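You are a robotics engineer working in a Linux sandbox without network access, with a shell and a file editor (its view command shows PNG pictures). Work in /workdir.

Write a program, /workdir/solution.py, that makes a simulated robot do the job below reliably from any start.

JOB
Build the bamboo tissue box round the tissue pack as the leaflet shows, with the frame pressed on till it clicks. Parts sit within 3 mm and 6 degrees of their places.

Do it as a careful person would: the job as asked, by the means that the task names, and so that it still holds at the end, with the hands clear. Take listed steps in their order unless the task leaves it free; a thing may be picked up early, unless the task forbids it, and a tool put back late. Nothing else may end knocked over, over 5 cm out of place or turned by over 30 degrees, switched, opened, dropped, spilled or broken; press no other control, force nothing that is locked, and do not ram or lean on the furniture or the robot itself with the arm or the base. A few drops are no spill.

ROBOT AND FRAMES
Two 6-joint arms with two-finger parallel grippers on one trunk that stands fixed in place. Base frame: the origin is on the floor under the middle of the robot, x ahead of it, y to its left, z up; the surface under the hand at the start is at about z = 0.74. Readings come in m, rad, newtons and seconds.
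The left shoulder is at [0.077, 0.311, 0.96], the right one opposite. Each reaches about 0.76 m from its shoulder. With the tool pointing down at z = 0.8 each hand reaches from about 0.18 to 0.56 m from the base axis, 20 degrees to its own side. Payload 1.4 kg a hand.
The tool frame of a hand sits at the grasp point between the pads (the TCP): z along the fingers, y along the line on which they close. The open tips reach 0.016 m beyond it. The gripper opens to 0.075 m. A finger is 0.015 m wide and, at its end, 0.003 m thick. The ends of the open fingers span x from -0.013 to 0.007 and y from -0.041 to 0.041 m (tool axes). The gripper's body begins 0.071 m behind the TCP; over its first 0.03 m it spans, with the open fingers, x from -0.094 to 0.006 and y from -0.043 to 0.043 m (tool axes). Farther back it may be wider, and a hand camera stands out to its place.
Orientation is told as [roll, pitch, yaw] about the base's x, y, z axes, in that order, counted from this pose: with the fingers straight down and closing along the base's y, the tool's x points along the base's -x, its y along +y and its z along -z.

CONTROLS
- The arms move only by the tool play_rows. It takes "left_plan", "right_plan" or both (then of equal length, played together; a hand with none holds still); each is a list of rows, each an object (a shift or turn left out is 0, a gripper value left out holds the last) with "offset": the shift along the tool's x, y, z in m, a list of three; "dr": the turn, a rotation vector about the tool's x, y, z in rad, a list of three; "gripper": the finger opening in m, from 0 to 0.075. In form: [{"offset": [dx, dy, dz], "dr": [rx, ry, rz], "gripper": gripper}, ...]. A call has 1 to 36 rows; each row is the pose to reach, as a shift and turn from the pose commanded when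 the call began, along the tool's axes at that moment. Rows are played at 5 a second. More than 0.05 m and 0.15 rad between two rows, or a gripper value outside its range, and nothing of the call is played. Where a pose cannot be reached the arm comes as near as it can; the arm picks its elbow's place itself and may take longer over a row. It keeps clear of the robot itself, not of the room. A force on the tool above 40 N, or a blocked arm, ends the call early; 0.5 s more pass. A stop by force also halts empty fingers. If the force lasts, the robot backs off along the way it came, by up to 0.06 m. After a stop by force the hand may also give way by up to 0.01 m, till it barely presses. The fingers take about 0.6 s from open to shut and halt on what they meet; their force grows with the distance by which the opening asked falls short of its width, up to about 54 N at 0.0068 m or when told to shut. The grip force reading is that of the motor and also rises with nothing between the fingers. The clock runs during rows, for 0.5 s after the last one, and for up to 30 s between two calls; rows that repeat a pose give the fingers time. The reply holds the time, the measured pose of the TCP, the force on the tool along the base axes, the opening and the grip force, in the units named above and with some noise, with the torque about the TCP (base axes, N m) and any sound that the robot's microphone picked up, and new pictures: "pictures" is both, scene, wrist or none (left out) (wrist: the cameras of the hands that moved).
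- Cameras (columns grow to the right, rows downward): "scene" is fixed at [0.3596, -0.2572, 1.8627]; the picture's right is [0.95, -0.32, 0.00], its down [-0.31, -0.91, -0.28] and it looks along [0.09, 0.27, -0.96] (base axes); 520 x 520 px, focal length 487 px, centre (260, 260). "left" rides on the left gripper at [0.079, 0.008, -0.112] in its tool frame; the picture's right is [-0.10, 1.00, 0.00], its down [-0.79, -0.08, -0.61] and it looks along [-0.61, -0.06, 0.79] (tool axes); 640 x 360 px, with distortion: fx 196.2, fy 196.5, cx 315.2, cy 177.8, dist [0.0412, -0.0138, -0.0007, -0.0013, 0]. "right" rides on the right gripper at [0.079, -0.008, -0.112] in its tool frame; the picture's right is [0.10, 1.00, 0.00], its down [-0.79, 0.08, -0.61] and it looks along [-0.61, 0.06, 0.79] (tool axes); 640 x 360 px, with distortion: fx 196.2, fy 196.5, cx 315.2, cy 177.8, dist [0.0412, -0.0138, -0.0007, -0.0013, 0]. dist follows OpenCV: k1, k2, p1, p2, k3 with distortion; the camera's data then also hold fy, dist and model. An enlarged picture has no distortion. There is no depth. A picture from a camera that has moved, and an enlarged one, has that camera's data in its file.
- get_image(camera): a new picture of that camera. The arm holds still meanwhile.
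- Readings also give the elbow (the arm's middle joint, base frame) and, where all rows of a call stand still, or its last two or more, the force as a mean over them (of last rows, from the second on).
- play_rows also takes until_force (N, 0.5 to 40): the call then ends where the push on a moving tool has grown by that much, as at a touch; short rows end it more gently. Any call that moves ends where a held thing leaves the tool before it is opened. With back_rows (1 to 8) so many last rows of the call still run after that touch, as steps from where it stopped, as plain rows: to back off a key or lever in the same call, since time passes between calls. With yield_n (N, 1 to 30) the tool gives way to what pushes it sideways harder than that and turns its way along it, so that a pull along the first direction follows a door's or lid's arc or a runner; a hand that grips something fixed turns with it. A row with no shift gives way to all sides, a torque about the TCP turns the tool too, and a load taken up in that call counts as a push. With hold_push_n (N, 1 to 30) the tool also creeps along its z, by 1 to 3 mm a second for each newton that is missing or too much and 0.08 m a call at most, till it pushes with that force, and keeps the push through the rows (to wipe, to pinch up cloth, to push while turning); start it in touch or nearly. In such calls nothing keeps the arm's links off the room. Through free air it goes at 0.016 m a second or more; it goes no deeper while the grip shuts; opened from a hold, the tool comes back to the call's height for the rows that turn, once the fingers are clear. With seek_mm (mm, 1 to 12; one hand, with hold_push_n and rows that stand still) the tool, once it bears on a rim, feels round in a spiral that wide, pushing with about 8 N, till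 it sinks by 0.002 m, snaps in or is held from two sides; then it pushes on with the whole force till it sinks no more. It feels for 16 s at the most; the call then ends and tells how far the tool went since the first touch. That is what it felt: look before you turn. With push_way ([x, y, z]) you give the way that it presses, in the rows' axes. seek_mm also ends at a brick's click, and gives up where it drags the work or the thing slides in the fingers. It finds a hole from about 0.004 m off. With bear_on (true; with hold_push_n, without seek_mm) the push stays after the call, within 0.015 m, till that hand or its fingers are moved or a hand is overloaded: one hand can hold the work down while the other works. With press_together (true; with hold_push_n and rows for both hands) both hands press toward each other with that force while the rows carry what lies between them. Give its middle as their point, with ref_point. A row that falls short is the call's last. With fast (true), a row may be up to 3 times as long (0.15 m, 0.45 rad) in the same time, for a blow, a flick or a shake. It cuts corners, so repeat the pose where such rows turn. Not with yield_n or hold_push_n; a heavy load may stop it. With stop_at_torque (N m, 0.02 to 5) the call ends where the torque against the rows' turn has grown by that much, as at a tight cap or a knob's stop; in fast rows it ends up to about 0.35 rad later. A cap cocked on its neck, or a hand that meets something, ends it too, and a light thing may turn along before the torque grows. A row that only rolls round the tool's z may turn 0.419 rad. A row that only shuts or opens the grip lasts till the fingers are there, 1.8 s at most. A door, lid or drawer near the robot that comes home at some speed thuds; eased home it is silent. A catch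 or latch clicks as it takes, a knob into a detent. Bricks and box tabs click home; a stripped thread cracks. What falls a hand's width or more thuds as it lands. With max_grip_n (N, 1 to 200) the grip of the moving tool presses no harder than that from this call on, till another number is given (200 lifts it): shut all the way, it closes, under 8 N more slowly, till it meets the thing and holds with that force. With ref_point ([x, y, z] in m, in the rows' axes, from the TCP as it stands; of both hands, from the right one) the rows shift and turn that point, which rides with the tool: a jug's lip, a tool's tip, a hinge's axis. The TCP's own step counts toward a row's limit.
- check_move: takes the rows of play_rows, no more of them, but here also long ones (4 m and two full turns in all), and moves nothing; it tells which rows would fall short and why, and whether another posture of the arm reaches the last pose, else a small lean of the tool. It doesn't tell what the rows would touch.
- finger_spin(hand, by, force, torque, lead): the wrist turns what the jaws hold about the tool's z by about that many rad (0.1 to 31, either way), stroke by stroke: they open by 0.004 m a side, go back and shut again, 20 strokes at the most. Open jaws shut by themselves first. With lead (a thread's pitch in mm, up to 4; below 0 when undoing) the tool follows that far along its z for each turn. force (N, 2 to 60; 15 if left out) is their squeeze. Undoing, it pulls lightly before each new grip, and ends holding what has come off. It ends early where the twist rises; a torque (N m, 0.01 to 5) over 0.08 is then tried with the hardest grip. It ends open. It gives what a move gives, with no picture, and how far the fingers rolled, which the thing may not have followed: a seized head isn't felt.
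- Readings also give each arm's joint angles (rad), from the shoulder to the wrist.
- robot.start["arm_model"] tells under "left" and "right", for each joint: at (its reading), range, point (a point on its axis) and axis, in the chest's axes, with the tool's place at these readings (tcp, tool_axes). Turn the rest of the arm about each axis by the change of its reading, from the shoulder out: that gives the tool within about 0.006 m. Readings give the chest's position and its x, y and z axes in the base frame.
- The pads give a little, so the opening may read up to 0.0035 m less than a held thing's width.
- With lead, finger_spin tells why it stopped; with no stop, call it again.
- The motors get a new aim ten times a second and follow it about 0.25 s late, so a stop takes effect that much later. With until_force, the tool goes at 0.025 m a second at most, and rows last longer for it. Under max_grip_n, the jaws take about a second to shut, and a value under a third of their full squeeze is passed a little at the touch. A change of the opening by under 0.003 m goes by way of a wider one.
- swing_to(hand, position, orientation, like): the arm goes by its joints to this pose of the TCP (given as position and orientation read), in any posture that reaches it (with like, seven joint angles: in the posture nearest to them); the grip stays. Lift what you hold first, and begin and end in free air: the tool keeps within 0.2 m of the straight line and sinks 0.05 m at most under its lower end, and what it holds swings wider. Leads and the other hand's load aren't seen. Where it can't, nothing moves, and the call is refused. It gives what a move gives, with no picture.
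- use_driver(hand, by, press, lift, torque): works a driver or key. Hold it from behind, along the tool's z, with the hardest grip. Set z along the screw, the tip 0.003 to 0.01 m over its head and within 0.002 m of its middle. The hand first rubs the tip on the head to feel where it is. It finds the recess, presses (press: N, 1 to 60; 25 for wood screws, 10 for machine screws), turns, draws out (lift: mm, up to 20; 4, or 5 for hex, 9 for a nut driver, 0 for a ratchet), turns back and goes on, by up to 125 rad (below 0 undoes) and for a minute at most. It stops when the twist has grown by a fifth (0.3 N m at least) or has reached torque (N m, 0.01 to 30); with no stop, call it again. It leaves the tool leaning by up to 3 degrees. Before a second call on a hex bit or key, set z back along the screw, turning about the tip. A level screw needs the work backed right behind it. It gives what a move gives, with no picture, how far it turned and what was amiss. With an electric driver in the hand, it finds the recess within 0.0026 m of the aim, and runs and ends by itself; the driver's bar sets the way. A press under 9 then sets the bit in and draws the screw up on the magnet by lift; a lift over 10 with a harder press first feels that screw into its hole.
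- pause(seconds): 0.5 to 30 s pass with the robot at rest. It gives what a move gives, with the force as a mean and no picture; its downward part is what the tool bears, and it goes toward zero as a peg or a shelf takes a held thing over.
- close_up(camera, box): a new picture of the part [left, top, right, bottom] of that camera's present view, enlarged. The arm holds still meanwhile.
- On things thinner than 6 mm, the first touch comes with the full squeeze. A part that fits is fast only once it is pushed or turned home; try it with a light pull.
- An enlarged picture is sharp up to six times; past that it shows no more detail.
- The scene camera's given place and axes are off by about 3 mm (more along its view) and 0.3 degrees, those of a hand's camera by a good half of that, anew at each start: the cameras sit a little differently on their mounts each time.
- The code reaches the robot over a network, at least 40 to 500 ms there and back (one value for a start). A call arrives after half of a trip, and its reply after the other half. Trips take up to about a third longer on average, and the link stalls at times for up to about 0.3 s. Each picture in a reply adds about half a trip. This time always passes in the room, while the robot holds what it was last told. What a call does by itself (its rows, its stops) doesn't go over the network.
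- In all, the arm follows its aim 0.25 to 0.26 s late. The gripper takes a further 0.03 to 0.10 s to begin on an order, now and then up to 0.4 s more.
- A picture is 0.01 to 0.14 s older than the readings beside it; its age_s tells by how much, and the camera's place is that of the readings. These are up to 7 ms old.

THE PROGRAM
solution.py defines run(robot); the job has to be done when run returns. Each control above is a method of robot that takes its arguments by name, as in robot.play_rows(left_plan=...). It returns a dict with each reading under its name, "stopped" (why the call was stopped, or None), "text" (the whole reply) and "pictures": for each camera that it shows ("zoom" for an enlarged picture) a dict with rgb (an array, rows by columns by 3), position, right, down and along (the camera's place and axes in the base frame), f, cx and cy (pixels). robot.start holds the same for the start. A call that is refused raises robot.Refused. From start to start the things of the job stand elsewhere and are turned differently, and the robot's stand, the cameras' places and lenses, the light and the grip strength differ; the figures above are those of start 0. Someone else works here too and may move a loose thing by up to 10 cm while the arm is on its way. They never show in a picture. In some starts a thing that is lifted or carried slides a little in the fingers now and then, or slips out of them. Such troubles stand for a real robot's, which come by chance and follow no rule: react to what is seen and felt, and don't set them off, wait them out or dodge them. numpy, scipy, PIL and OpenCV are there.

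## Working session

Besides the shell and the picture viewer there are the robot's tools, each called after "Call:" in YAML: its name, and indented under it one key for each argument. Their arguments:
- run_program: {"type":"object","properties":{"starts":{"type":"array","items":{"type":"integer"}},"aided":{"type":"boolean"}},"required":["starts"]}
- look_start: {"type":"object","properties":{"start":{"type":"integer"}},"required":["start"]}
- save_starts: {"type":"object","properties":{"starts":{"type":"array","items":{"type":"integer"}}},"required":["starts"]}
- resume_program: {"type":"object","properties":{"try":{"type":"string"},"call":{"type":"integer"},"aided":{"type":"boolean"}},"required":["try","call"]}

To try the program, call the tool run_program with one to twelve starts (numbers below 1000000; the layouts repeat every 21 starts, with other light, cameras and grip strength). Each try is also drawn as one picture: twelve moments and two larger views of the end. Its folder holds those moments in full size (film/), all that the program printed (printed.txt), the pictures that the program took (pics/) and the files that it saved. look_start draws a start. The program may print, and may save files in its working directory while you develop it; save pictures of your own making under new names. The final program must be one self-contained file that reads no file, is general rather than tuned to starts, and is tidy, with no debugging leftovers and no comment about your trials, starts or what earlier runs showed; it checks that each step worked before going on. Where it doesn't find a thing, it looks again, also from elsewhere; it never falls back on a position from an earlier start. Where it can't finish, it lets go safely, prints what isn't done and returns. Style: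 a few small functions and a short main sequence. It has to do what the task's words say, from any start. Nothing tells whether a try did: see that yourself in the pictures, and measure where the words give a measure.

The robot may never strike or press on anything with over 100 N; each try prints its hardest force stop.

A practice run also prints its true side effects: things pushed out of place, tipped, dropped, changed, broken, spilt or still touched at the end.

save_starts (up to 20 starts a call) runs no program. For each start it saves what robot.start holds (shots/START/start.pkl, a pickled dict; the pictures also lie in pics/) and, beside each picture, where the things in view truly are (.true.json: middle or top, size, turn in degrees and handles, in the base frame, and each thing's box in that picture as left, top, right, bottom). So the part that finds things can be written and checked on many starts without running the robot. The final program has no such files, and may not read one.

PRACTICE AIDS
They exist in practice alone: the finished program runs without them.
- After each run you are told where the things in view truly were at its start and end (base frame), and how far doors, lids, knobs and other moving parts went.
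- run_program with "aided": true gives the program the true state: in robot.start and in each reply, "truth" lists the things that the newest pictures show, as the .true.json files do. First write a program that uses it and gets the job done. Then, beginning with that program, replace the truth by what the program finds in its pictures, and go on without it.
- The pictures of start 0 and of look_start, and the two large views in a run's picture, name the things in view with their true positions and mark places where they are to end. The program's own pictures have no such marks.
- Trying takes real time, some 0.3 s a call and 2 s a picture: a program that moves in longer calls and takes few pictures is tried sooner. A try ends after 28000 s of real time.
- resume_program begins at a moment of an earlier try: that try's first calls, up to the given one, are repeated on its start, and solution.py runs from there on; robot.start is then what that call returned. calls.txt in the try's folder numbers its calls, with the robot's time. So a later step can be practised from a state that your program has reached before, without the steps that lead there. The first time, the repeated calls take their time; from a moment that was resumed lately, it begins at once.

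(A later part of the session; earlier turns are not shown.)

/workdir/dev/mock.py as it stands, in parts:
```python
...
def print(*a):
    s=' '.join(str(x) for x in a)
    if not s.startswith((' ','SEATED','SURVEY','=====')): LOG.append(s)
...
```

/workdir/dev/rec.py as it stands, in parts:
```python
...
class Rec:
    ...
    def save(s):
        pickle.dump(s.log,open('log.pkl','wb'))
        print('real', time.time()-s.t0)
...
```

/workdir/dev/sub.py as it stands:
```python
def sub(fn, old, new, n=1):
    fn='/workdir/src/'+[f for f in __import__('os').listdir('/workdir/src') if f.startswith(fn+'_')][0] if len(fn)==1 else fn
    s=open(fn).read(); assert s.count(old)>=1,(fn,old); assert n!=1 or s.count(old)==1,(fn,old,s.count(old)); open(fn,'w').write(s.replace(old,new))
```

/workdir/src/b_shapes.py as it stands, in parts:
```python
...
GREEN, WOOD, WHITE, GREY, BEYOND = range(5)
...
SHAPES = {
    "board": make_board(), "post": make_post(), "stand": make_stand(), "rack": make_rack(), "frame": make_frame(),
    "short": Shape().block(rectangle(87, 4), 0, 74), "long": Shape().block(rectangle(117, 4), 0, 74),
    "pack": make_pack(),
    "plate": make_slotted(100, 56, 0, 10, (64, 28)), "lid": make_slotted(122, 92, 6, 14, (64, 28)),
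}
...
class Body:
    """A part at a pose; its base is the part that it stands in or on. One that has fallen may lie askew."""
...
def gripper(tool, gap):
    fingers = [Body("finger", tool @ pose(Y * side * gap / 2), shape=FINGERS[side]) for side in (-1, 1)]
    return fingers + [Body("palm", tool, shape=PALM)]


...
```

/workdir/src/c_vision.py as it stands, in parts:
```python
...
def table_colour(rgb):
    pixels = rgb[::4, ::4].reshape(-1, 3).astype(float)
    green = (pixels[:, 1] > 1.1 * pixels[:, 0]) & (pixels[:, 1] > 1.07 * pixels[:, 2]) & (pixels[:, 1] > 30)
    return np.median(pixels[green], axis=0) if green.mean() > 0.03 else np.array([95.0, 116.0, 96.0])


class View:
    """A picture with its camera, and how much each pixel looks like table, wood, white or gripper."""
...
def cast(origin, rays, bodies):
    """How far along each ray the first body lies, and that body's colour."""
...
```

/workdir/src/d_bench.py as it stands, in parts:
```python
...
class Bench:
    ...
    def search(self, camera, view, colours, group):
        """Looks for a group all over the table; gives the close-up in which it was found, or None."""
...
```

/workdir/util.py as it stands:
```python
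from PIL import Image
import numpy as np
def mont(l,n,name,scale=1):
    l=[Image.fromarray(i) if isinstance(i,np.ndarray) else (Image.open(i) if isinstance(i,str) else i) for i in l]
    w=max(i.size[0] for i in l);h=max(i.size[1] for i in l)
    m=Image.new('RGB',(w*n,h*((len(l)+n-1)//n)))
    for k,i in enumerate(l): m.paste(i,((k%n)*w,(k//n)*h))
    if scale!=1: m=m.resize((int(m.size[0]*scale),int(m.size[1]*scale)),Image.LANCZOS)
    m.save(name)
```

View /tmp/a.jpg

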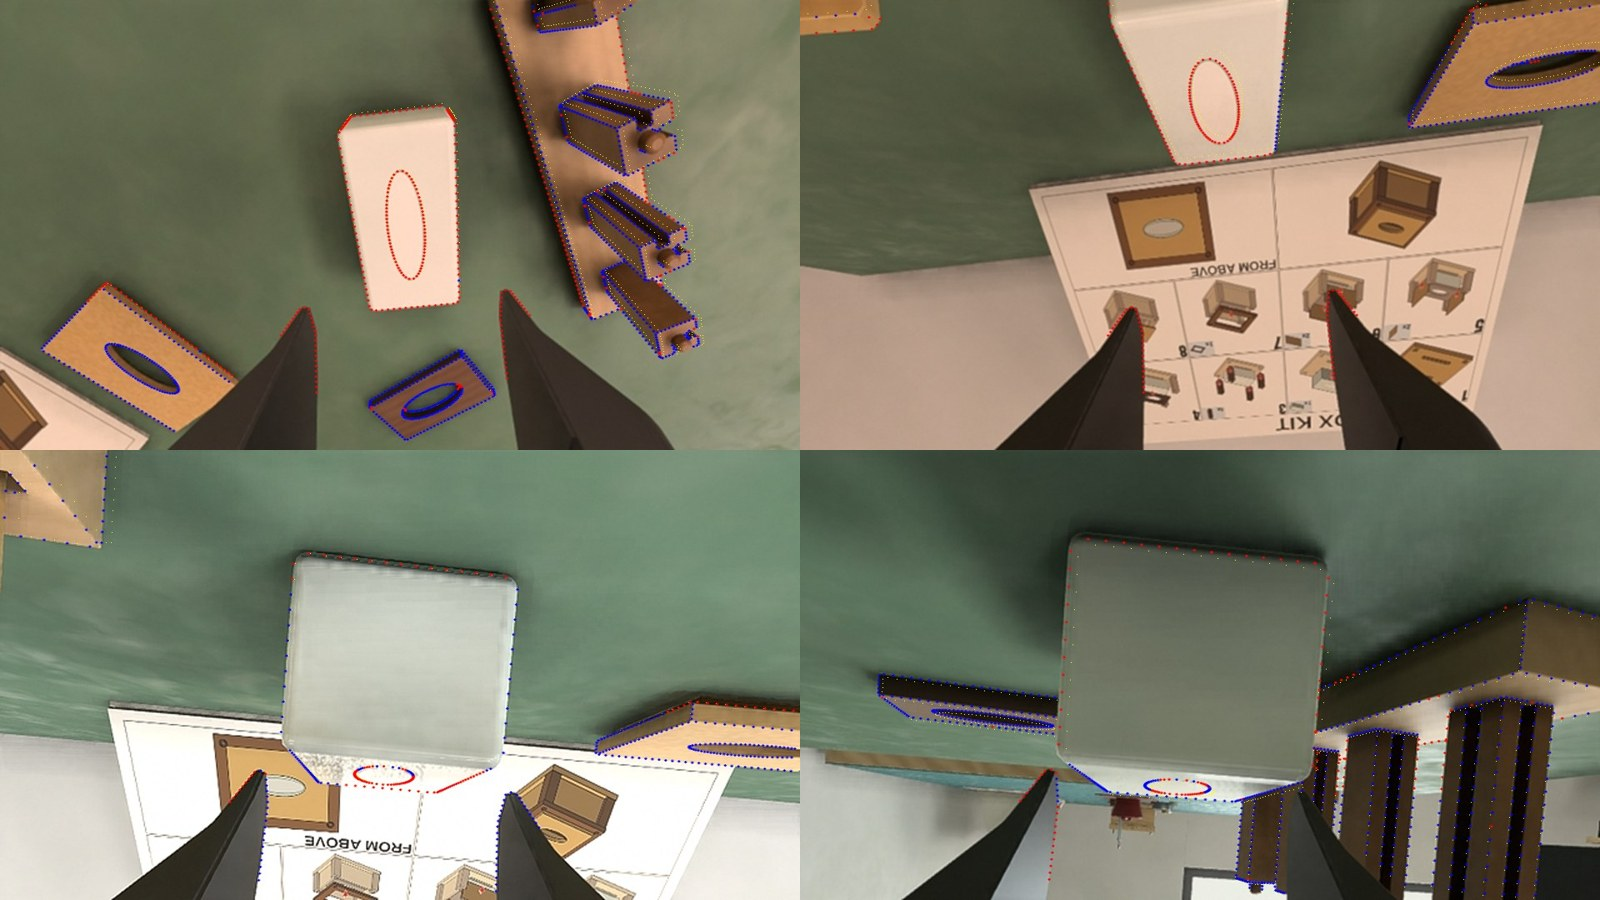

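```bash
cd /workdir; export OMP_NUM_THREADS=1 OPENBLAS_NUM_THREADS=1; cat > dev/t_col.py <<'EOF'
exec(open('dev/lib.py').read())
# true table colour (by geometry) against the estimate, per run and hand
for run_ in sorted(glob.glob(sys.argv[1])):
    rows={'left':[],'right':[]}
    for f in sorted(glob.glob(run_+'/look*.pkl'))[::4]:
        d=pickle.load(open(f,'rb')); rgb=d['rgb']; h,w=rgb.shape[:2]
        px=np.indices((h//12,w//12))[::-1].reshape(2,-1).T*12+6
        rays=np.c_[(px-d['centre'])/d['f'],np.ones(len(px))]@d['camera'][:3,:3].T
        bodies=[Body(k,p) for k,p,_,_ in d['bodies'] if k in SHAPES]+gripper(d['tool'],d['gap'])
        m=cast(d['camera'][:3,3],rays,bodies)[1]==GREEN
        if m.mean()<.1: continue
        c=np.median(rgb[px[m,1],px[m,0]],axis=0); e=table_colour(rgb)
        rows[d['hand']].append(np.r_[c,math.log(c[1]/c[0]),math.log(c[1]/c[2]),np.abs(np.diff(np.log(e/c))).max()])
    s=run_[5:]
    for h,r in rows.items():
        r=np.array(r)
        if len(r): s+=f' | {h[0]} {np.median(r[:,:3],0).round()} G {r[:,1].min():.0f}-{r[:,1].max():.0f} g/r {np.median(r[:,3]):.2f}±{r[:,3].std():.2f} g/b {np.median(r[:,4]):.2f}±{r[:,4].std():.2f} err {np.median(r[:,5]):.2f} {r[:,5].max():.2f}'
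    print(s,flush=True)
EOF
python3 dev/t_col.py 'runs/026*' > /tmp/c1.txt & python3 dev/t_col.py 'runs/023*' > /tmp/c2.txt; wait; cat /tmp/c1.txt /tmp/c2.txt
```

```text
026_start100 | l [ 80. 101.  86.] G 91-123 g/r 0.23±0.01 g/b 0.16±0.01 err 0.01 0.02 | r [ 98. 120. 101.] G 113-129 g/r 0.21±0.02 g/b 0.19±0.02 err 0.01 0.02
026_start101 | l [ 95. 117.  98.] G 96-145 g/r 0.21±0.01 g/b 0.18±0.01 err 0.01 0.01 | r [104. 121.  96.] G 102-131 g/r 0.16±0.01 g/b 0.23±0.01 err 0.01 0.02
026_start102 | l [ 90. 120. 104.] G 98-144 g/r 0.28±0.01 g/b 0.14±0.01 err 0.01 0.03 | r [ 95. 122. 106.] G 109-139 g/r 0.26±0.01 g/b 0.15±0.01 err 0.01 0.01
026_start103 | l [106. 123.  98.] G 105-140 g/r 0.15±0.02 g/b 0.24±0.01 err 0.01 0.02 | r [110. 135. 108.] G 126-151 g/r 0.19±0.02 g/b 0.22±0.02 err 0.01 0.02
026_start104 | l [108. 115.  85.] G 86-130 g/r 0.07±0.01 g/b 0.30±0.01 err 0.13 0.14 | r [100. 122. 100.] G 97-146 g/r 0.19±0.01 g/b 0.20±0.01 err 0.01 0.02
026_start105 | l [ 83. 102.  82.] G 86-118 g/r 0.20±0.01 g/b 0.21±0.01 err 0.01 0.01 | r [ 89. 109.  88.] G 83-116 g/r 0.21±0.01 g/b 0.21±0.01 err 0.01 0.01
026_start106 | l [ 90. 110.  93.] G 76-127 g/r 0.20±0.01 g/b 0.17±0.01 err 0.01 0.02 | r [ 97. 122. 108.] G 92-139 g/r 0.24±0.02 g/b 0.14±0.01 err 0.01 0.01
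026_start107 | l [ 87. 120. 104.] G 90-142 g/r 0.32±0.01 g/b 0.16±0.01 err 0.01 0.01 | r [ 95. 123. 105.] G 102-139 g/r 0.26±0.01 g/b 0.16±0.01 err 0.01 0.01
026_start108 | l [107. 129. 106.] G 87-154 g/r 0.19±0.01 g/b 0.20±0.01 err 0.00 0.01 | r [109. 137. 115.] G 123-148 g/r 0.23±0.02 g/b 0.17±0.01 err 0.01 0.02
026_start109 | l [ 91. 112.  88.] G 95-130 g/r 0.20±0.01 g/b 0.23±0.01 err 0.01 0.02 | r [ 92. 113.  88.] G 106-132 g/r 0.19±0.02 g/b 0.24±0.02 err 0.01 0.02
026_start110 | l [ 93. 115.  94.] G 94-130 g/r 0.20±0.01 g/b 0.19±0.01 err 0.01 0.01 | r [ 86. 112.  94.] G 103-118 g/r 0.26±0.02 g/b 0.17±0.01 err 0.01 0.01
026_start111 | l [ 84. 106.  88.] G 87-128 g/r 0.22±0.01 g/b 0.18±0.01 err 0.00 0.01 | r [ 92. 114.  90.] G 94-139 g/r 0.22±0.01 g/b 0.23±0.02 err 0.00 0.02
023_start22 | l [101. 129. 114.] G 91-153 g/r 0.25±0.01 g/b 0.13±0.02 err 0.01 0.03 | r [106. 135. 116.] G 104-155 g/r 0.24±0.02 g/b 0.14±0.02 err 0.00 0.02
023_start24 | l [ 80. 103.  84.] G 93-117 g/r 0.26±0.01 g/b 0.20±0.01 err 0.01 0.02 | r [ 82. 103.  82.] G 94-113 g/r 0.24±0.01 g/b 0.22±0.01 err 0.01 0.01
023_start30 | l [120. 146. 114.] G 104-166 g/r 0.19±0.01 g/b 0.25±0.01 err 0.01 0.02 | r [120. 144. 112.] G 127-159 g/r 0.18±0.01 g/b 0.25±0.01 err 0.01 0.03
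023_start31 | l [ 82. 108.  94.] G 93-127 g/r 0.27±0.01 g/b 0.13±0.01 err 0.01 0.02 | r [ 88. 108.  89.] G 99-120 g/r 0.20±0.01 g/b 0.18±0.01 err 0.01 0.01
023_start37 | l [ 82. 107.  88.] G 102-125 g/r 0.25±0.01 g/b 0.20±0.01 err 0.01 0.02 | r [72. 91. 74.] G 82-106 g/r 0.23±0.02 g/b 0.21±0.02 err 0.01 0.04
023_start42 | l [ 93. 110.  86.] G 104-116 g/r 0.17±0.01 g/b 0.25±0.01 err 0.01 0.01 | r [ 82. 101.  79.] G 101-101 g/r 0.21±0.00 g/b 0.25±0.00 err 0.00 0.00
023_start44 | l [ 97. 121.  98.] G 88-151 g/r 0.22±0.02 g/b 0.20±0.02 err 0.01 0.02 | r [108. 133. 108.] G 116-148 g/r 0.20±0.02 g/b 0.23±0.01 err 0.01 0.01
023_start46 | l [ 96. 118.  94.] G 103-133 g/r 0.21±0.02 g/b 0.22±0.01 err 0.01 0.02 | r [106. 122.  98.] G 114-144 g/r 0.14±0.02 g/b 0.21±0.02 err 0.01 0.03
023_start57 | l [ 97. 127. 105.] G 94-157 g/r 0.26±0.01 g/b 0.18±0.01 err 0.01 0.02 | r [ 95. 109.  88.] G 101-122 g/r 0.14±0.02 g/b 0.21±0.01 err 0.01 0.03
023_start70 | l [ 80. 102.  83.] G 88-117 g/r 0.23±0.01 g/b 0.20±0.01 err 0.01 0.02 | r [74. 96. 81.] G 85-109 g/r 0.27±0.02 g/b 0.17±0.01 err 0.01 0.03
023_start71 | l [108. 136. 114.] G 120-184 g/r 0.23±0.01 g/b 0.17±0.01 err 0.00 0.01 | r [ 95. 119. 101.] G 104-134 g/r 0.22±0.02 g/b 0.16±0.01 err 0.01 0.02
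023_start75 | l [72. 96. 78.] G 84-109 g/r 0.27±0.01 g/b 0.20±0.01 err 0.01 0.02 | r [ 89. 113.  93.] G 58-128 g/r 0.25±0.06 g/b 0.19±0.06 err 0.01 0.22
```

```bash
cd /workdir; cat > dev/tries.py <<'EOF'
import glob,re,sys,numpy as np
np.set_printoptions(precision=1,suppress=True,linewidth=200)
def arr(s): return np.array([float(x) for x in s.split()])
seqs=[]
for f in sorted(glob.glob(sys.argv[1]+'/out.txt')):
    cur=[];kind=None;rack=False
    for l in open(f):
        if l.startswith('====='): kind=l.split()[1]
        m=re.search(r'\| (rack|stand|board) [^|]*\| (\w+) ',l)
        if m: base=m[1]
        m=re.match(r'\s+tried \[([^\]]*)\]',l)
        if m: cur.append(dict(before=arr(m[1])))
        m=re.match(r'\s+down (-?\d+) top ([-\d.]+) off \[([^\]]*)\] \[([^\]]*)\]',l)
        if m and cur and 'after' not in cur[-1]: cur[-1].update(off=arr(m[3]),after=arr(m[4])[[0,1,5]],top=float(m[2]),h=int(m[1]))
        if l.startswith(('SEATED','TROUBLE')) and cur: seqs.append((f[5:-8],kind,base,l.startswith('SEATED'),cur)); cur=[]
from collections import Counter
for key in sorted({(k,b) for _,k,b,_,_ in seqs}):
    ss=[s for s in seqs if s[1:3]==key]
    d=np.array([t['after']-t['before'] for s in ss for t in s[4] if 'after' in t])
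    print(key,sorted(Counter(len(s[4]) for s in ss).items()),'drift sd',d.std(0))
for s in seqs:
    if len(s[4])>=int(sys.argv[2]) and s[1] not in('plate',):
        print(s[:4]); print('   ',' | '.join(f"o{t['off'][:2]} b{t['before'][:2]} a{t['after'][:2]} {t['top']-t['h']:.0f}" for t in s[4][:8]))
EOF
python3 dev/tries.py 'runs/02[0-36]*' 3 | cut -c1-420
```

```text
('frame', 'board') [(1, 21)] drift sd [0.5 0.4 0.1]
('lid', 'board') [(1, 20), (2, 1)] drift sd [0.5 0.4 0.1]
('long', 'board') [(1, 41), (2, 1), (3, 1)] drift sd [1.2 0.4 0.1]
('long', 'rack') [(1, 7), (2, 1), (3, 2), (4, 1), (7, 1), (10, 1), (12, 1)] drift sd [0.8 0.8 0.1]
('pack', 'board') [(1, 22), (3, 1)] drift sd [0.6 0.6 0.1]
('plate', 'board') [(1, 18), (2, 4)] drift sd [0.5 0.5 0.1]
('post', 'board') [(1, 77), (2, 7), (3, 1), (4, 1), (5, 1), (6, 1)] drift sd [0.7 0.6 0.1]
('post', 'stand') [(1, 1)] drift sd [0. 0. 0.]
('short', 'board') [(1, 40), (2, 3), (3, 1)] drift sd [1.6 0.5 0.1]
('short', 'rack') [(1, 1)] drift sd [0. 0. 0.]
('023_start22', 'post', 'board', True)
    o[0. 0.] b[-0.1  0.9] a[-0.9  0.8] 8 | o[ 0.2 -0.4] b[ 0.2 -0.3] a[-0.3 -0.4] 8 | o[-0.7 -0.6] b[-0.6 -0.4] a[-1.8 -0.3] 8 | o[1.4 0.1] b[1.1 0.4] a[ 0.3 -0.2] 8 | o[-0.2 -1.1] b[-1.  -0.9] a[-1.  -1.5] -0
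('023_start37', 'long', 'rack', True)
    o[0. 0.] b[-0.6 -1.2] a[-0.3 -1.1] 5 | o[-0.  -0.1] b[-1.  -1.2] a[-1.  -1.7] 6 | o[-0.  -0.1] b[-1.3 -0.1] a[-2.2 -0.4] 6 | o[0.3 0.3] b[ 0.3 -0.5] a[-0.5 -0.4] 4 | o[0.3 0.3] b[-0.3 -0.1] a[-1.2  0.1] 5 | o[0.6 0.4] b[-0.5 -0. ] a[-0.2 -0.5] 5 | o[0.5 0.7] b[-0.3  0.1] a[0.5 0. ] 2
('023_start46', 'short', 'board', True)
    o[0. 0.] b[-0.8 -1.6] a[-7.9 -1.8] 7 | o[ 0.2 -0.1] b[-0.1 -1.9] a[-4.2 -1.3] 7 | o[ 0.2 -0.1] b[ 0.5 -1.1] a[-0.1  0.2] 3
('023_start57', 'post', 'board', True)
    o[0. 0.] b[-0.1 -1.2] a[-0.8 -1.3] 5 | o[0.1 0.4] b[-0.7 -0.5] a[-0.8 -0.9] 5 | o[0.1 0.3] b[ 0.3 -0.7] a[-0.5 -1.2] 5 | o[0.2 1.1] b[0.8 0.9] a[-0.5 -0. ] 5 | o[-0.3  1.2] b[0.9 0.3] a[-0.  1.] 5 | o[-1.1  0.5] b[-1.5 -0.6] a[-2.  -0.3] 0
('026_start100', 'post', 'board', True)
    o[0. 0.] b[-0.2  1. ] a[-1.6  1.7] 6 | o[ 0.2 -0.4] b[ 0.4 -0.9] a[-0.  0.] 6 | o[-0.3 -0.1] b[-0.9  0.3] a[-1.1 -0.1] 2
('026_start101', 'long', 'rack', True)
    o[0. 0.] b[-0.7 -0.5] a[-1.4 -2. ] 4 | o[0.3 0.3] b[-0.6 -0.1] a[-1.1 -0.6] 5 | o[0.3 0.3] b[-1.6  0.1] a[-1.2 -0.5] 5 | o[0.1 0.6] b[-1.2 -0.4] a[-0.5  0.5] 2
('026_start102', 'long', 'rack', True)
    o[0. 0.] b[ 0.5 -0.6] a[ 0.2 -1.2] 6 | o[-0.   0.1] b[-0.4 -0.8] a[-0.2 -0.8] 6 | o[-0.   0.1] b[-0.  -1.1] a[-0.3 -1.3] 5 | o[-0.   0.1] b[ 0.3 -1.4] a[-0.4  0.3] 5 | o[-0.   0.1] b[-0.6  0. ] a[-0.7 -0.3] 4 | o[0.6 0.4] b[0.5 0.1] a[0.5 0.4] 5 | o[-0.5  0.7] b[-1.   0.3] a[-0.4  0.9] 5 | o[0.2 0.9] b[0.2 0.2] a[-0.4  0.1] 4
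('026_start103', 'long', 'rack', True)
    o[0. 0.] b[ 0.1 -0.7] a[-1.  -1.1] 6 | o[0.1 0.1] b[-0.3 -0.7] a[-0.5 -1.7] 6 | o[0.3 0.3] b[ 0.1 -1.1] a[0.7 0.1] 2
('026_start103', 'long', 'rack', True)
    o[0. 0.] b[0.  0.7] a[-0.6  0.1] 5 | o[-0.2 -0.2] b[-1.  -0.7] a[-1.5 -1.1] 5 | o[-0.3 -0.1] b[-0.1  0.5] a[-0.4 -0.1] 2
('026_start106', 'pack', 'board', True)
    o[0. 0.] b[-0.9 -0.4] a[ 0.4 -0.8] 0 | o[-1.4  0. ] b[-1.8 -1.1] a[-1.4 -0.3] 2 | o[-0.5  0. ] b[-0.7 -0.3] a[-0.4 -0.2] 0
('026_start108', 'post', 'board', True)
    o[0. 0.] b[-0. -0.] a[1.3 0. ] 5 | o[0.3 0.3] b[0.3 0.8] a[0.3 0.7] 5 | o[-0.7 -0.6] b[-0.3 -0.2] a[ 1. -1.] 6 | o[ 0.6 -0.9] b[0.9 0. ] a[-0.7 -0.2] 2
('026_start109', 'long', 'rack', False)
    o[0. 0.] b[ 0.3 -1.5] a[-2.9 -1.3] 7 | o[-0.  -0.1] b[ 0.2 -1.8] a[-0.3 -0.6] 4 | o[-0.  -0.1] b[ 0.3 -0.6] a[-1.  -1.3] 4 | o[0.3 0.3] b[-0.2 -0.9] a[-0.2  0.3] 5 | o[0.3 0.3] b[ 0.6 -1.2] a[-1.4 -0.5] 6 | o[0.3 0.3] b[-0.6 -1. ] a[-1.4 -1.3] 6 | o[0.3 0.3] b[-0.3 -0.4] a[0.3 0.7] 4 | o[0.3 0.3] b[ 0.3 -0.5] a[-1.5 -0.4] 6
('026_start111', 'long', 'board', True)
    o[0. 0.] b[-1.2 -1.6] a[-3.2 -1.9] 6 | o[-0.  -0.1] b[-0.4 -1.2] a[-2.6 -1.6] 7 | o[-0.  -0.1] b[-1.3 -0.9] a[-1.4 -1.1] 1
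```

Call:
save_starts:
  starts: [200,201,202,203,204,205,206,207,208,209,210,211,212,213,214,215,216,217,218,219]

```text
shots/200: start.pkl, pics/000_scene.true.json, pics/000_right.true.json, pics/000_left.true.json
shots/201: start.pkl, pics/000_scene.true.json, pics/000_right.true.json, pics/000_left.true.json
shots/202: start.pkl, pics/000_scene.true.json, pics/000_right.true.json, pics/000_left.true.json
shots/203: start.pkl, pics/000_scene.true.json, pics/000_right.true.json, pics/000_left.true.json
shots/204: start.pkl, pics/000_scene.true.json, pics/000_right.true.json, pics/000_left.true.json
shots/205: start.pkl, pics/000_scene.true.json, pics/000_right.true.json, pics/000_left.true.json
shots/206: start.pkl, pics/000_scene.true.json, pics/000_right.true.json, pics/000_left.true.json
shots/207: start.pkl, pics/000_scene.true.json, pics/000_right.true.json, pics/000_left.true.json
shots/208: start.pkl, pics/000_scene.true.json, pics/000_right.true.json, pics/000_left.true.json
shots/209: start.pkl, pics/000_scene.true.json, pics/000_right.true.json, pics/000_left.true.json
shots/210: start.pkl, pics/000_scene.true.json, pics/000_right.true.json, pics/000_left.true.json
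shots/211: start.pkl, pics/000_scene.true.json, pics/000_right.true.json, pics/000_left.true.json
shots/212: start.pkl, pics/000_scene.true.json, pics/000_right.true.json, pics/000_left.true.json
shots/213: start.pkl, pics/000_scene.true.json, pics/000_right.true.json, pics/000_left.true.json
shots/214: start.pkl, pics/000_scene.true.json, pics/000_right.true.json, pics/000_left.true.json
shots/215: start.pkl, pics/000_scene.true.json, pics/000_right.true.json, pics/000_left.true.json
shots/216: start.pkl, pics/000_scene.true.json, pics/000_right.true.json, pics/000_left.true.json
shots/217: start.pkl, pics/000_scene.true.json, pics/000_right.true.json, pics/000_left.true.json
shots/218: start.pkl, pics/000_scene.true.json, pics/000_right.true.json, pics/000_left.true.json
shots/219: start.pkl, pics/000_scene.true.json, pics/000_right.true.json, pics/000_left.true.json
```

```bash
cd /workdir; ls shots dev; grep -n -B7 -A3 "no way there" runs/026_start111/out.txt | cut -c1-260; grep -n -B12 -A12 "did not close" runs/026_start105/out.txt | cut -c1-220
```

```text
dev:
b1.py
b2.py
b3.py
cal1.pkl
cal1.py
cal2.py
cal3.py
cal4.py
cal5.py
cal6.py
cal7.py
col.py
dbg.py
dims.py
e1.py
e10.py
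e11.py
e12.py
e13.py
e14.py
e15.py
e2.py
e3.py
e4.py
e5.py
e6.py
e7.py
e8.py
e9.py
fallen.py
fing.py
fing2.py
fing3.py
fing4.py
gripgeo.py
inhand.py
layouts.py
lib.py
mock.py
reach.py
rec.py
rec.sh
rec2.py
replay.py
show.sh
sub.py
sum.sh
t_arm.py
t_col.py
t_fallen.py
t_far.py
t_fit.py
t_kin.py
t_lean.py
t_lid.py
t_lying.py
t_plan.py
t_site.py
t_surv.py
t_tow.py
tab.py
tries.py

shots:
0
1
10
11
12
13
14
15
16
17
18
19
2
200
201
202
203
204
205
206
207
208
209
21
210
211
212
213
214
215
216
217
218
219
22
23
24
25
26
27
28
29
3
30
31
32
33
34
35
36
37
38
39
4
40
5
6
7
8
9
28-    #30 t79.8 play_ l n28  [0.02, 0.5752, 0.9719] F [0.0, 1.6, 0.8] gap 0.0751 0.0 
29-    #31 t85.7 play_ r n26  [0.268, -0.1365, 0.909] F [0.7, -0.6, 0.0] gap 0.0751 0.1 
30-fingers right 0.78 [-1.78 -1.75 -0.21] [-0.1  0.2 -0.1  0.1  0.  -0. ]
31-  look006 r tool [-1.9 -4.9  0.6 -1.1  0.5 -0.8] | board 0.97/115 [ 0.3 -0.5  0.  -0.  -0.  -0.1]
32-    #36 t94.0 play_ r n22  [0.4221, -0.1276, 0.9114] F [-1.8, -0.2, -0.8] gap 0.0751 0.1 
33-  look007 r tool [-1.1  1.6  1.2  0.3 -0.1  0.2] | rack 0.94/100 [-0.4  0.1  0.   0.  -0.  -0.1]
34-    #39 t100.7 play_ r n23  [0.1185, -0.0062, 0.9115] F [0.3, 0.7, 0.5] gap 0.0751 0.1 ["right hand out of reach, approached as far as the arm can: row 21 (row 21: the arm would meet the robot's body; short by 0.004 m and 0.017 rad)"]
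35:TROUBLE it found no way there; nothing moved
36-    #41 t109.0 play_ r n36  [0.181, -0.5585, 0.9592] F [-0.4, 1.1, -0.1] gap 0.0751 0.0 
37-    #42 t111.5 play_ r n10  [0.0089, -0.5842, 0.9717] F [0.1, 1.0, -0.9] gap 0.0751 0.1 
38-    #43 t112.3 swing r n0  [0.009, -0.5854, 0.971] F [0.5, 1.7, 0.1] gap 0.0751 0.0 
--
46-SURVEY missing [] []
47-    #45 t120.8 play_ r n26  [0.2715, -0.133, 0.9103] F [1.6, 0.6, -0.8] gap 0.0751 0.0 
48-fingers right 0.81 [ 0.01 -0.01 -0.02] [-1.8 -1.6 -0.2  0.1 -0.   0. ]
49-  look008 r tool [ 0.2 -0.3 -0.4 -0.1  0.  -0.2] | board 0.97/118 [ 0.3  0.5  0.  -0.  -0.   0.1]
50-    #50 t129.0 play_ r n22  [0.4223, -0.1297, 0.9107] F [1.4, 0.7, -0.2] gap 0.0751 0.1 
51-  look009 r tool [0.1 0.4 0.5 0.2 0.1 0.1] | rack 0.93/101 [-0.1  0.1  0.   0.   0.  -0.2]
52-    #53 t135.6 play_ r n23  [0.118, -0.0065, 0.9135] F [0.2, 1.1, 0.4] gap 0.0751 0.0 ["right hand out of reach, approached as far as the arm can: row 21 (row 21: the arm would meet the robot's body; short by 0.004 m and 0.017 rad)"]
53:TROUBLE it found no way there; nothing moved
54-    #55 t143.7 play_ r n36  [0.1801, -0.5608, 0.9582] F [-0.3, -0.9, 1.0] gap 0.0751 0.1 
55-    #56 t146.3 play_ r n10  [0.008, -0.5868, 0.9722] F [0.5, 1.5, -0.4] gap 0.0751 0.0 
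56-    #57 t147.1 swing r n0  [0.008, -0.5861, 0.9706] F [-0.9, -0.4, -0.2] gap 0.0751 0.1 
254-===== plate
255-PLAN plate ('left', 0.04, array([-1.79,  0.  , 18.08]), 0.2) None
256-    #236 t639.8 play_ l n2  [0.2173, -0.0033, 0.8951] F [0.6, -1.5, -1.5] gap 0.0339 0.1 
257-    #237 t645.2 play_ l n21  [0.5473, 0.3424, 0.8934] F [-5.7, -0.7, -2.0] gap 0.0658 0.0 
258-  look054 l tool [-1.1  0.9  0.  -0.3  0.1  0.2] | plate 0.98/125 [0.6 0.2 0.  0.  0.  0.1]
259-    #240 t651.2 play_ l n9  [0.5544, 0.342, 0.7877] F [-1.5, -0.6, 0.2] gap 0.0658 0.0 
260-  look055 l tool [ 0.7 -0.1  0.1  0.1  0.1 -0. ] | plate 0.97/157 [-0.6  0.1 -0.  -0.   0.   0. ]
261-    #243 t655.1 play_ l n2  [0.5524, 0.3419, 0.7809] F [1.7, -0.4, 0.3] gap 0.0658 0.1 
262-    #244 t657.3 play_ l n6 {'until_force': 12} [0.5531, 0.342, 0.7578] F [0.1, 0.4, 1.5] gap 0.0658 0.1 
263-   at [ 0.4 -0.   1.1  0.1  0.1 -0.1] plate 0
264-    #245 t658.8 play_ l n1 {'max_grip_n': 200} [0.5533, 0.3423, 0.7567] F [-3.9, -0.6, 1.4] gap 0.0 38.2 
265-    #246 t660.3 play_ l n1  [0.5522, 0.3418, 0.7562] F [-1.7, 0.8, -0.4] gap 0.0666 0.0 
266:TROUBLE the fingers did not close on the plate
267-    #247 t667.5 play_ l n30  [0.0245, 0.5668, 0.9741] F [-0.6, 2.1, 0.3] gap 0.0666 0.0 
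268-still frame 0.97 [ 0.3 -2.2  0.  -0.  -0.  -0.2]
269-still lid 0.95 [ 0.9  0.4  0.  -0.  -0.   0.1]
270-still stand 0.97 [-0.1  1.2  0.  -0.   0.   0. ]
271-still rack 0.92 [-1.1 -0.3  0.   0.   0.   0. ]
272-still board 0.9 [ 0.1 -1.6  0.   0.   0.   0.3]
273-still plate 0.04 [-0.8  0.2  0.   0.   0.   0.1]
274-search plate [0.94] [0.97]
275-SURVEY missing [] []
276-===== plate
277-PLAN plate ('left', 0.3, array([-4.7,  0. , 18.2]), 0.55) None
278-    #250 t683.0 play_ l n27  [0.621, 0.3624, 0.8885] F [-5.2, 0.2, -1.2] gap 0.0666 0.1 
```

Call:
save_starts:
  starts: [220,221,222,223,224,225,226,227,228,229,230,231,232,233,234,235,236,237,238,239]

```text
shots/220: start.pkl, pics/000_scene.true.json, pics/000_right.true.json, pics/000_left.true.json
shots/221: start.pkl, pics/000_scene.true.json, pics/000_right.true.json, pics/000_left.true.json
shots/222: start.pkl, pics/000_scene.true.json, pics/000_right.true.json, pics/000_left.true.json
shots/223: start.pkl, pics/000_scene.true.json, pics/000_right.true.json, pics/000_left.true.json
shots/224: start.pkl, pics/000_scene.true.json, pics/000_right.true.json, pics/000_left.true.json
shots/225: start.pkl, pics/000_scene.true.json, pics/000_right.true.json, pics/000_left.true.json
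shots/226: start.pkl, pics/000_scene.true.json, pics/000_right.true.json, pics/000_left.true.json
shots/227: start.pkl, pics/000_scene.true.json, pics/000_right.true.json, pics/000_left.true.json
shots/228: start.pkl, pics/000_scene.true.json, pics/000_right.true.json, pics/000_left.true.json
shots/229: start.pkl, pics/000_scene.true.json, pics/000_right.true.json, pics/000_left.true.json
shots/230: start.pkl, pics/000_scene.true.json, pics/000_right.true.json, pics/000_left.true.json
shots/231: start.pkl, pics/000_scene.true.json, pics/000_right.true.json, pics/000_left.true.json
shots/232: start.pkl, pics/000_scene.true.json, pics/000_right.true.json, pics/000_left.true.json
shots/233: start.pkl, pics/000_scene.true.json, pics/000_right.true.json, pics/000_left.true.json
shots/234: start.pkl, pics/000_scene.true.json, pics/000_right.true.json, pics/000_left.true.json
shots/235: start.pkl, pics/000_scene.true.json, pics/000_right.true.json, pics/000_left.true.json
shots/236: start.pkl, pics/000_scene.true.json, pics/000_right.true.json, pics/000_left.true.json
shots/237: start.pkl, pics/000_scene.true.json, pics/000_right.true.json, pics/000_left.true.json
shots/238: start.pkl, pics/000_scene.true.json, pics/000_right.true.json, pics/000_left.true.json
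shots/239: start.pkl, pics/000_scene.true.json, pics/000_right.true.json, pics/000_left.true.json
```

Call:
save_starts:
  starts: [240,241,242,243,244,245,246,247,248,249,250,251,252,253,254,255,256,257,258,259]

```text
shots/240: start.pkl, pics/000_scene.true.json, pics/000_right.true.json, pics/000_left.true.json
shots/241: start.pkl, pics/000_scene.true.json, pics/000_right.true.json, pics/000_left.true.json
shots/242: start.pkl, pics/000_scene.true.json, pics/000_right.true.json, pics/000_left.true.json
shots/243: start.pkl, pics/000_scene.true.json, pics/000_right.true.json, pics/000_left.true.json
shots/244: start.pkl, pics/000_scene.true.json, pics/000_right.true.json, pics/000_left.true.json
shots/245: start.pkl, pics/000_scene.true.json, pics/000_right.true.json, pics/000_left.true.json
shots/246: start.pkl, pics/000_scene.true.json, pics/000_right.true.json, pics/000_left.true.json
shots/247: start.pkl, pics/000_scene.true.json, pics/000_right.true.json, pics/000_left.true.json
shots/248: start.pkl, pics/000_scene.true.json, pics/000_right.true.json, pics/000_left.true.json
shots/249: start.pkl, pics/000_scene.true.json, pics/000_right.true.json, pics/000_left.true.json
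shots/250: start.pkl, pics/000_scene.true.json, pics/000_right.true.json, pics/000_left.true.json
shots/251: start.pkl, pics/000_scene.true.json, pics/000_right.true.json, pics/000_left.true.json
shots/252: start.pkl, pics/000_scene.true.json, pics/000_right.true.json, pics/000_left.true.json
shots/253: start.pkl, pics/000_scene.true.json, pics/000_right.true.json, pics/000_left.true.json
shots/254: start.pkl, pics/000_scene.true.json, pics/000_right.true.json, pics/000_left.true.json
shots/255: start.pkl, pics/000_scene.true.json, pics/000_right.true.json, pics/000_left.true.json
shots/256: start.pkl, pics/000_scene.true.json, pics/000_right.true.json, pics/000_left.true.json
shots/257: start.pkl, pics/000_scene.true.json, pics/000_right.true.json, pics/000_left.true.json
shots/258: start.pkl, pics/000_scene.true.json, pics/000_right.true.json, pics/000_left.true.json
shots/259: start.pkl, pics/000_scene.true.json, pics/000_right.true.json, pics/000_left.true.json
```

```bash
cd /workdir; cat dev/t_surv.py; cat dev/replay.py
```

```text
exec(open('dev/lib.py').read())
class Fake:
    def __init__(s,i): s.p=loadpic(f'shots/{i}/pics/000_scene.png')
    def get_image(s,camera): return {'pictures':{'scene':s.p}}
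    def close_up(s,camera,box): return {'pictures':{'zoom':s.p}}
import io,contextlib
for i in map(int,sys.argv[1:]):
    t=time.time(); b=Bench(Fake(i)); o=io.StringIO()
    with contextlib.redirect_stdout(o): m=b.survey()
    T=truebodies(truth(i)); e=''
    for x in b.bodies:
        c=[t_ for t_ in T if t_.kind==x.kind]
        if not c: continue
        d=min(np.linalg.norm(x.pose[:2,3]-t_.pose[:2,3]) for t_ in c)
        if d>.013: e+=f' {x.kind}:{d*1000:.0f}'
    print(i,'missing',m,'off',e,f'{time.time()-t:.0f}s',[l[7:] for l in o.getvalue().split('\n') if l.startswith('search')])
exec(open('dev/lib.py').read())
def mm(t): return np.r_[t[:3]*1000,np.degrees(t[3:])].round(2)
def loadlook(fn):
    d=pickle.load(open(fn,'rb'))
    v=View(dict(rgb=d['rgb'],f=d['f'],cx=d['centre'][0]+.5,cy=d['centre'][1]+.5),d['camera'])
    B=[Body(k,p,shape=SHAPES.get(k,SHAPES['post'])) for k,p,h,b in d['bodies'] if k not in('finger','palm')]
    meta=[x for x in d['bodies'] if x[0] not in('finger','palm')]
    for b,m in zip(B,meta):
        b.base=next((x for x in B if x.kind==m[3]),None)
    held=[b for b,m in zip(B,meta) if m[2]]
    return d,v,B,held,gripper(d['tool'],d['gap'])
```

```bash
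cd /workdir; export OMP_NUM_THREADS=1 OPENBLAS_NUM_THREADS=1; cat > /tmp/ed.py <<'EOF'
exec(open('dev/sub.py').read())
sub('c','''    pixels = rgb[::4, ::4].reshape(-1, 3).astype(float)
    green = (pixels[:, 1] > 1.1 * pixels[:, 0]) & (pixels[:, 1] > 1.07 * pixels[:, 2]) & (pixels[:, 1] > 30)
    return np.median(pixels[green], axis=0) if green.mean() > 0.03 else np.array([95.0, 116.0, 96.0])
''','''    """The middle colour of what is green in a picture, however warm or cold the camera's cast."""
    pixels = cv2.blur(rgb, (3, 3))[::4, ::4].reshape(-1, 3) + 0.01
    red, green, blue = np.log(pixels).T
    table = (2 * green - red - blue > 0.22) & (np.abs(red - blue) < 0.45) & (pixels[:, 1] > 30)
    return np.median(pixels[table], axis=0) if table.mean() > 0.02 else np.array([95.0, 116.0, 96.0])
''')
EOF
python3 /tmp/ed.py; cat > /tmp/t.py <<'EOF'
exec(open('dev/lib.py').read())
R=[]
for d in sorted(glob.glob('shots/*'),key=lambda s:int(s[6:])):
    st=pickle.load(open(d+'/start.pkl','rb'))
    for cam,p in st['pictures'].items():
        c=table_colour(p['rgb']); rgb=p['rgb'].astype(float)
        m=(np.abs(np.diff(np.log((rgb+.1)/c),axis=2)).max(2)<.06)
        hp=(rgb-cv2.GaussianBlur(rgb,(0,0),1.5))[m][:,1]
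        R.append((int(d[6:]),cam,*c,math.log(c[0]/c[2]),math.log(c[1]**2/c[0]/c[2]),m.mean(),1.48*np.median(np.abs(hp))))
for cam in('scene','left','right'):
    A=np.array([r[2:] for r in R if r[1]==cam]); ids=np.array([r[0] for r in R if r[1]==cam])
    for k,n in((1,'G'),(3,'r/b'),(4,'green'),(5,'share'),(6,'noise')):
        o=A[:,k].argsort(); print(cam,n,f'{A[:,k].mean():.2f}±{A[:,k].std():.2f}',[(int(ids[i]),round(float(A[i,k]),2)) for i in (*o[:3],*o[-3:])])
EOF
python3 /tmp/t.py
```

```text
scene G 114.17±12.53 [(24, 91.01), (35, 92.01), (204, 95.01), (26, 138.01), (8, 142.01), (6, 160.01)]
scene r/b -0.04±0.07 [(3, -0.24), (219, -0.2), (211, -0.19), (208, 0.09), (234, 0.11), (214, 0.12)]
scene green 0.42±0.03 [(249, 0.33), (36, 0.37), (205, 0.37), (5, 0.49), (211, 0.49), (234, 0.53)]
scene share 0.45±0.08 [(253, 0.28), (11, 0.3), (242, 0.3), (246, 0.58), (254, 0.59), (23, 0.62)]
scene noise 0.95±0.06 [(212, 0.82), (16, 0.85), (234, 0.85), (223, 1.08), (237, 1.13), (6, 1.16)]
left G 121.70±15.82 [(224, 94.01), (36, 95.01), (246, 97.01), (206, 159.01), (201, 162.01), (238, 162.01)]
left r/b -0.05±0.05 [(204, -0.27), (219, -0.17), (7, -0.15), (221, 0.03), (16, 0.1), (215, 0.11)]
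left green 0.42±0.03 [(250, 0.35), (205, 0.36), (222, 0.36), (8, 0.47), (259, 0.47), (214, 0.49)]
left share 0.40±0.10 [(214, 0.02), (256, 0.02), (231, 0.17), (16, 0.54), (37, 0.55), (205, 0.57)]
left noise 0.83±0.05 [(224, 0.75), (10, 0.75), (16, 0.75), (241, 0.95), (201, 0.97), (206, 1.06)]
right G 120.34±14.64 [(235, 89.01), (24, 93.01), (37, 95.01), (40, 149.01), (207, 151.01), (22, 156.01)]
right r/b -0.03±0.06 [(7, -0.2), (223, -0.18), (3, -0.17), (235, 0.09), (9, 0.09), (215, 0.11)]
right green 0.41±0.03 [(4, 0.34), (7, 0.36), (13, 0.36), (259, 0.47), (214, 0.49), (235, 0.51)]
right share 0.41±0.08 [(217, 0.3), (28, 0.31), (254, 0.31), (245, 0.53), (2, 0.55), (230, 0.57)]
right noise 0.84±0.05 [(245, 0.75), (24, 0.75), (25, 0.75), (214, 0.94), (207, 0.95), (203, 0.98)]
```

```bash
cd /workdir; cat > /tmp/t.py <<'EOF'
exec(open('dev/lib.py').read())
T=[]
for i,cam in((214,'left'),(256,'left'),(231,'left'),(204,'left')):
    p=pickle.load(open(f'shots/{i}/start.pkl','rb'))['pictures'][cam]; v=View(p); print(table_colour(p['rgb']))
    cl=(v.colours@np.array([(0,140,0),(220,130,40),(255,255,255),(60,60,160)])).clip(0,255).astype(np.uint8)
    T.append(np.hstack([p['rgb'],cl]))
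Image.fromarray(np.vstack(T)).resize((960,1080)).save('/tmp/a.jpg',quality=85)
EOF
python3 /tmp/t.py
```

```text
[111.01 148.01 121.01]
[108.01 139.01 119.01]
[ 99.01 121.01 101.01]
[ 91.01 130.01 119.01]
```

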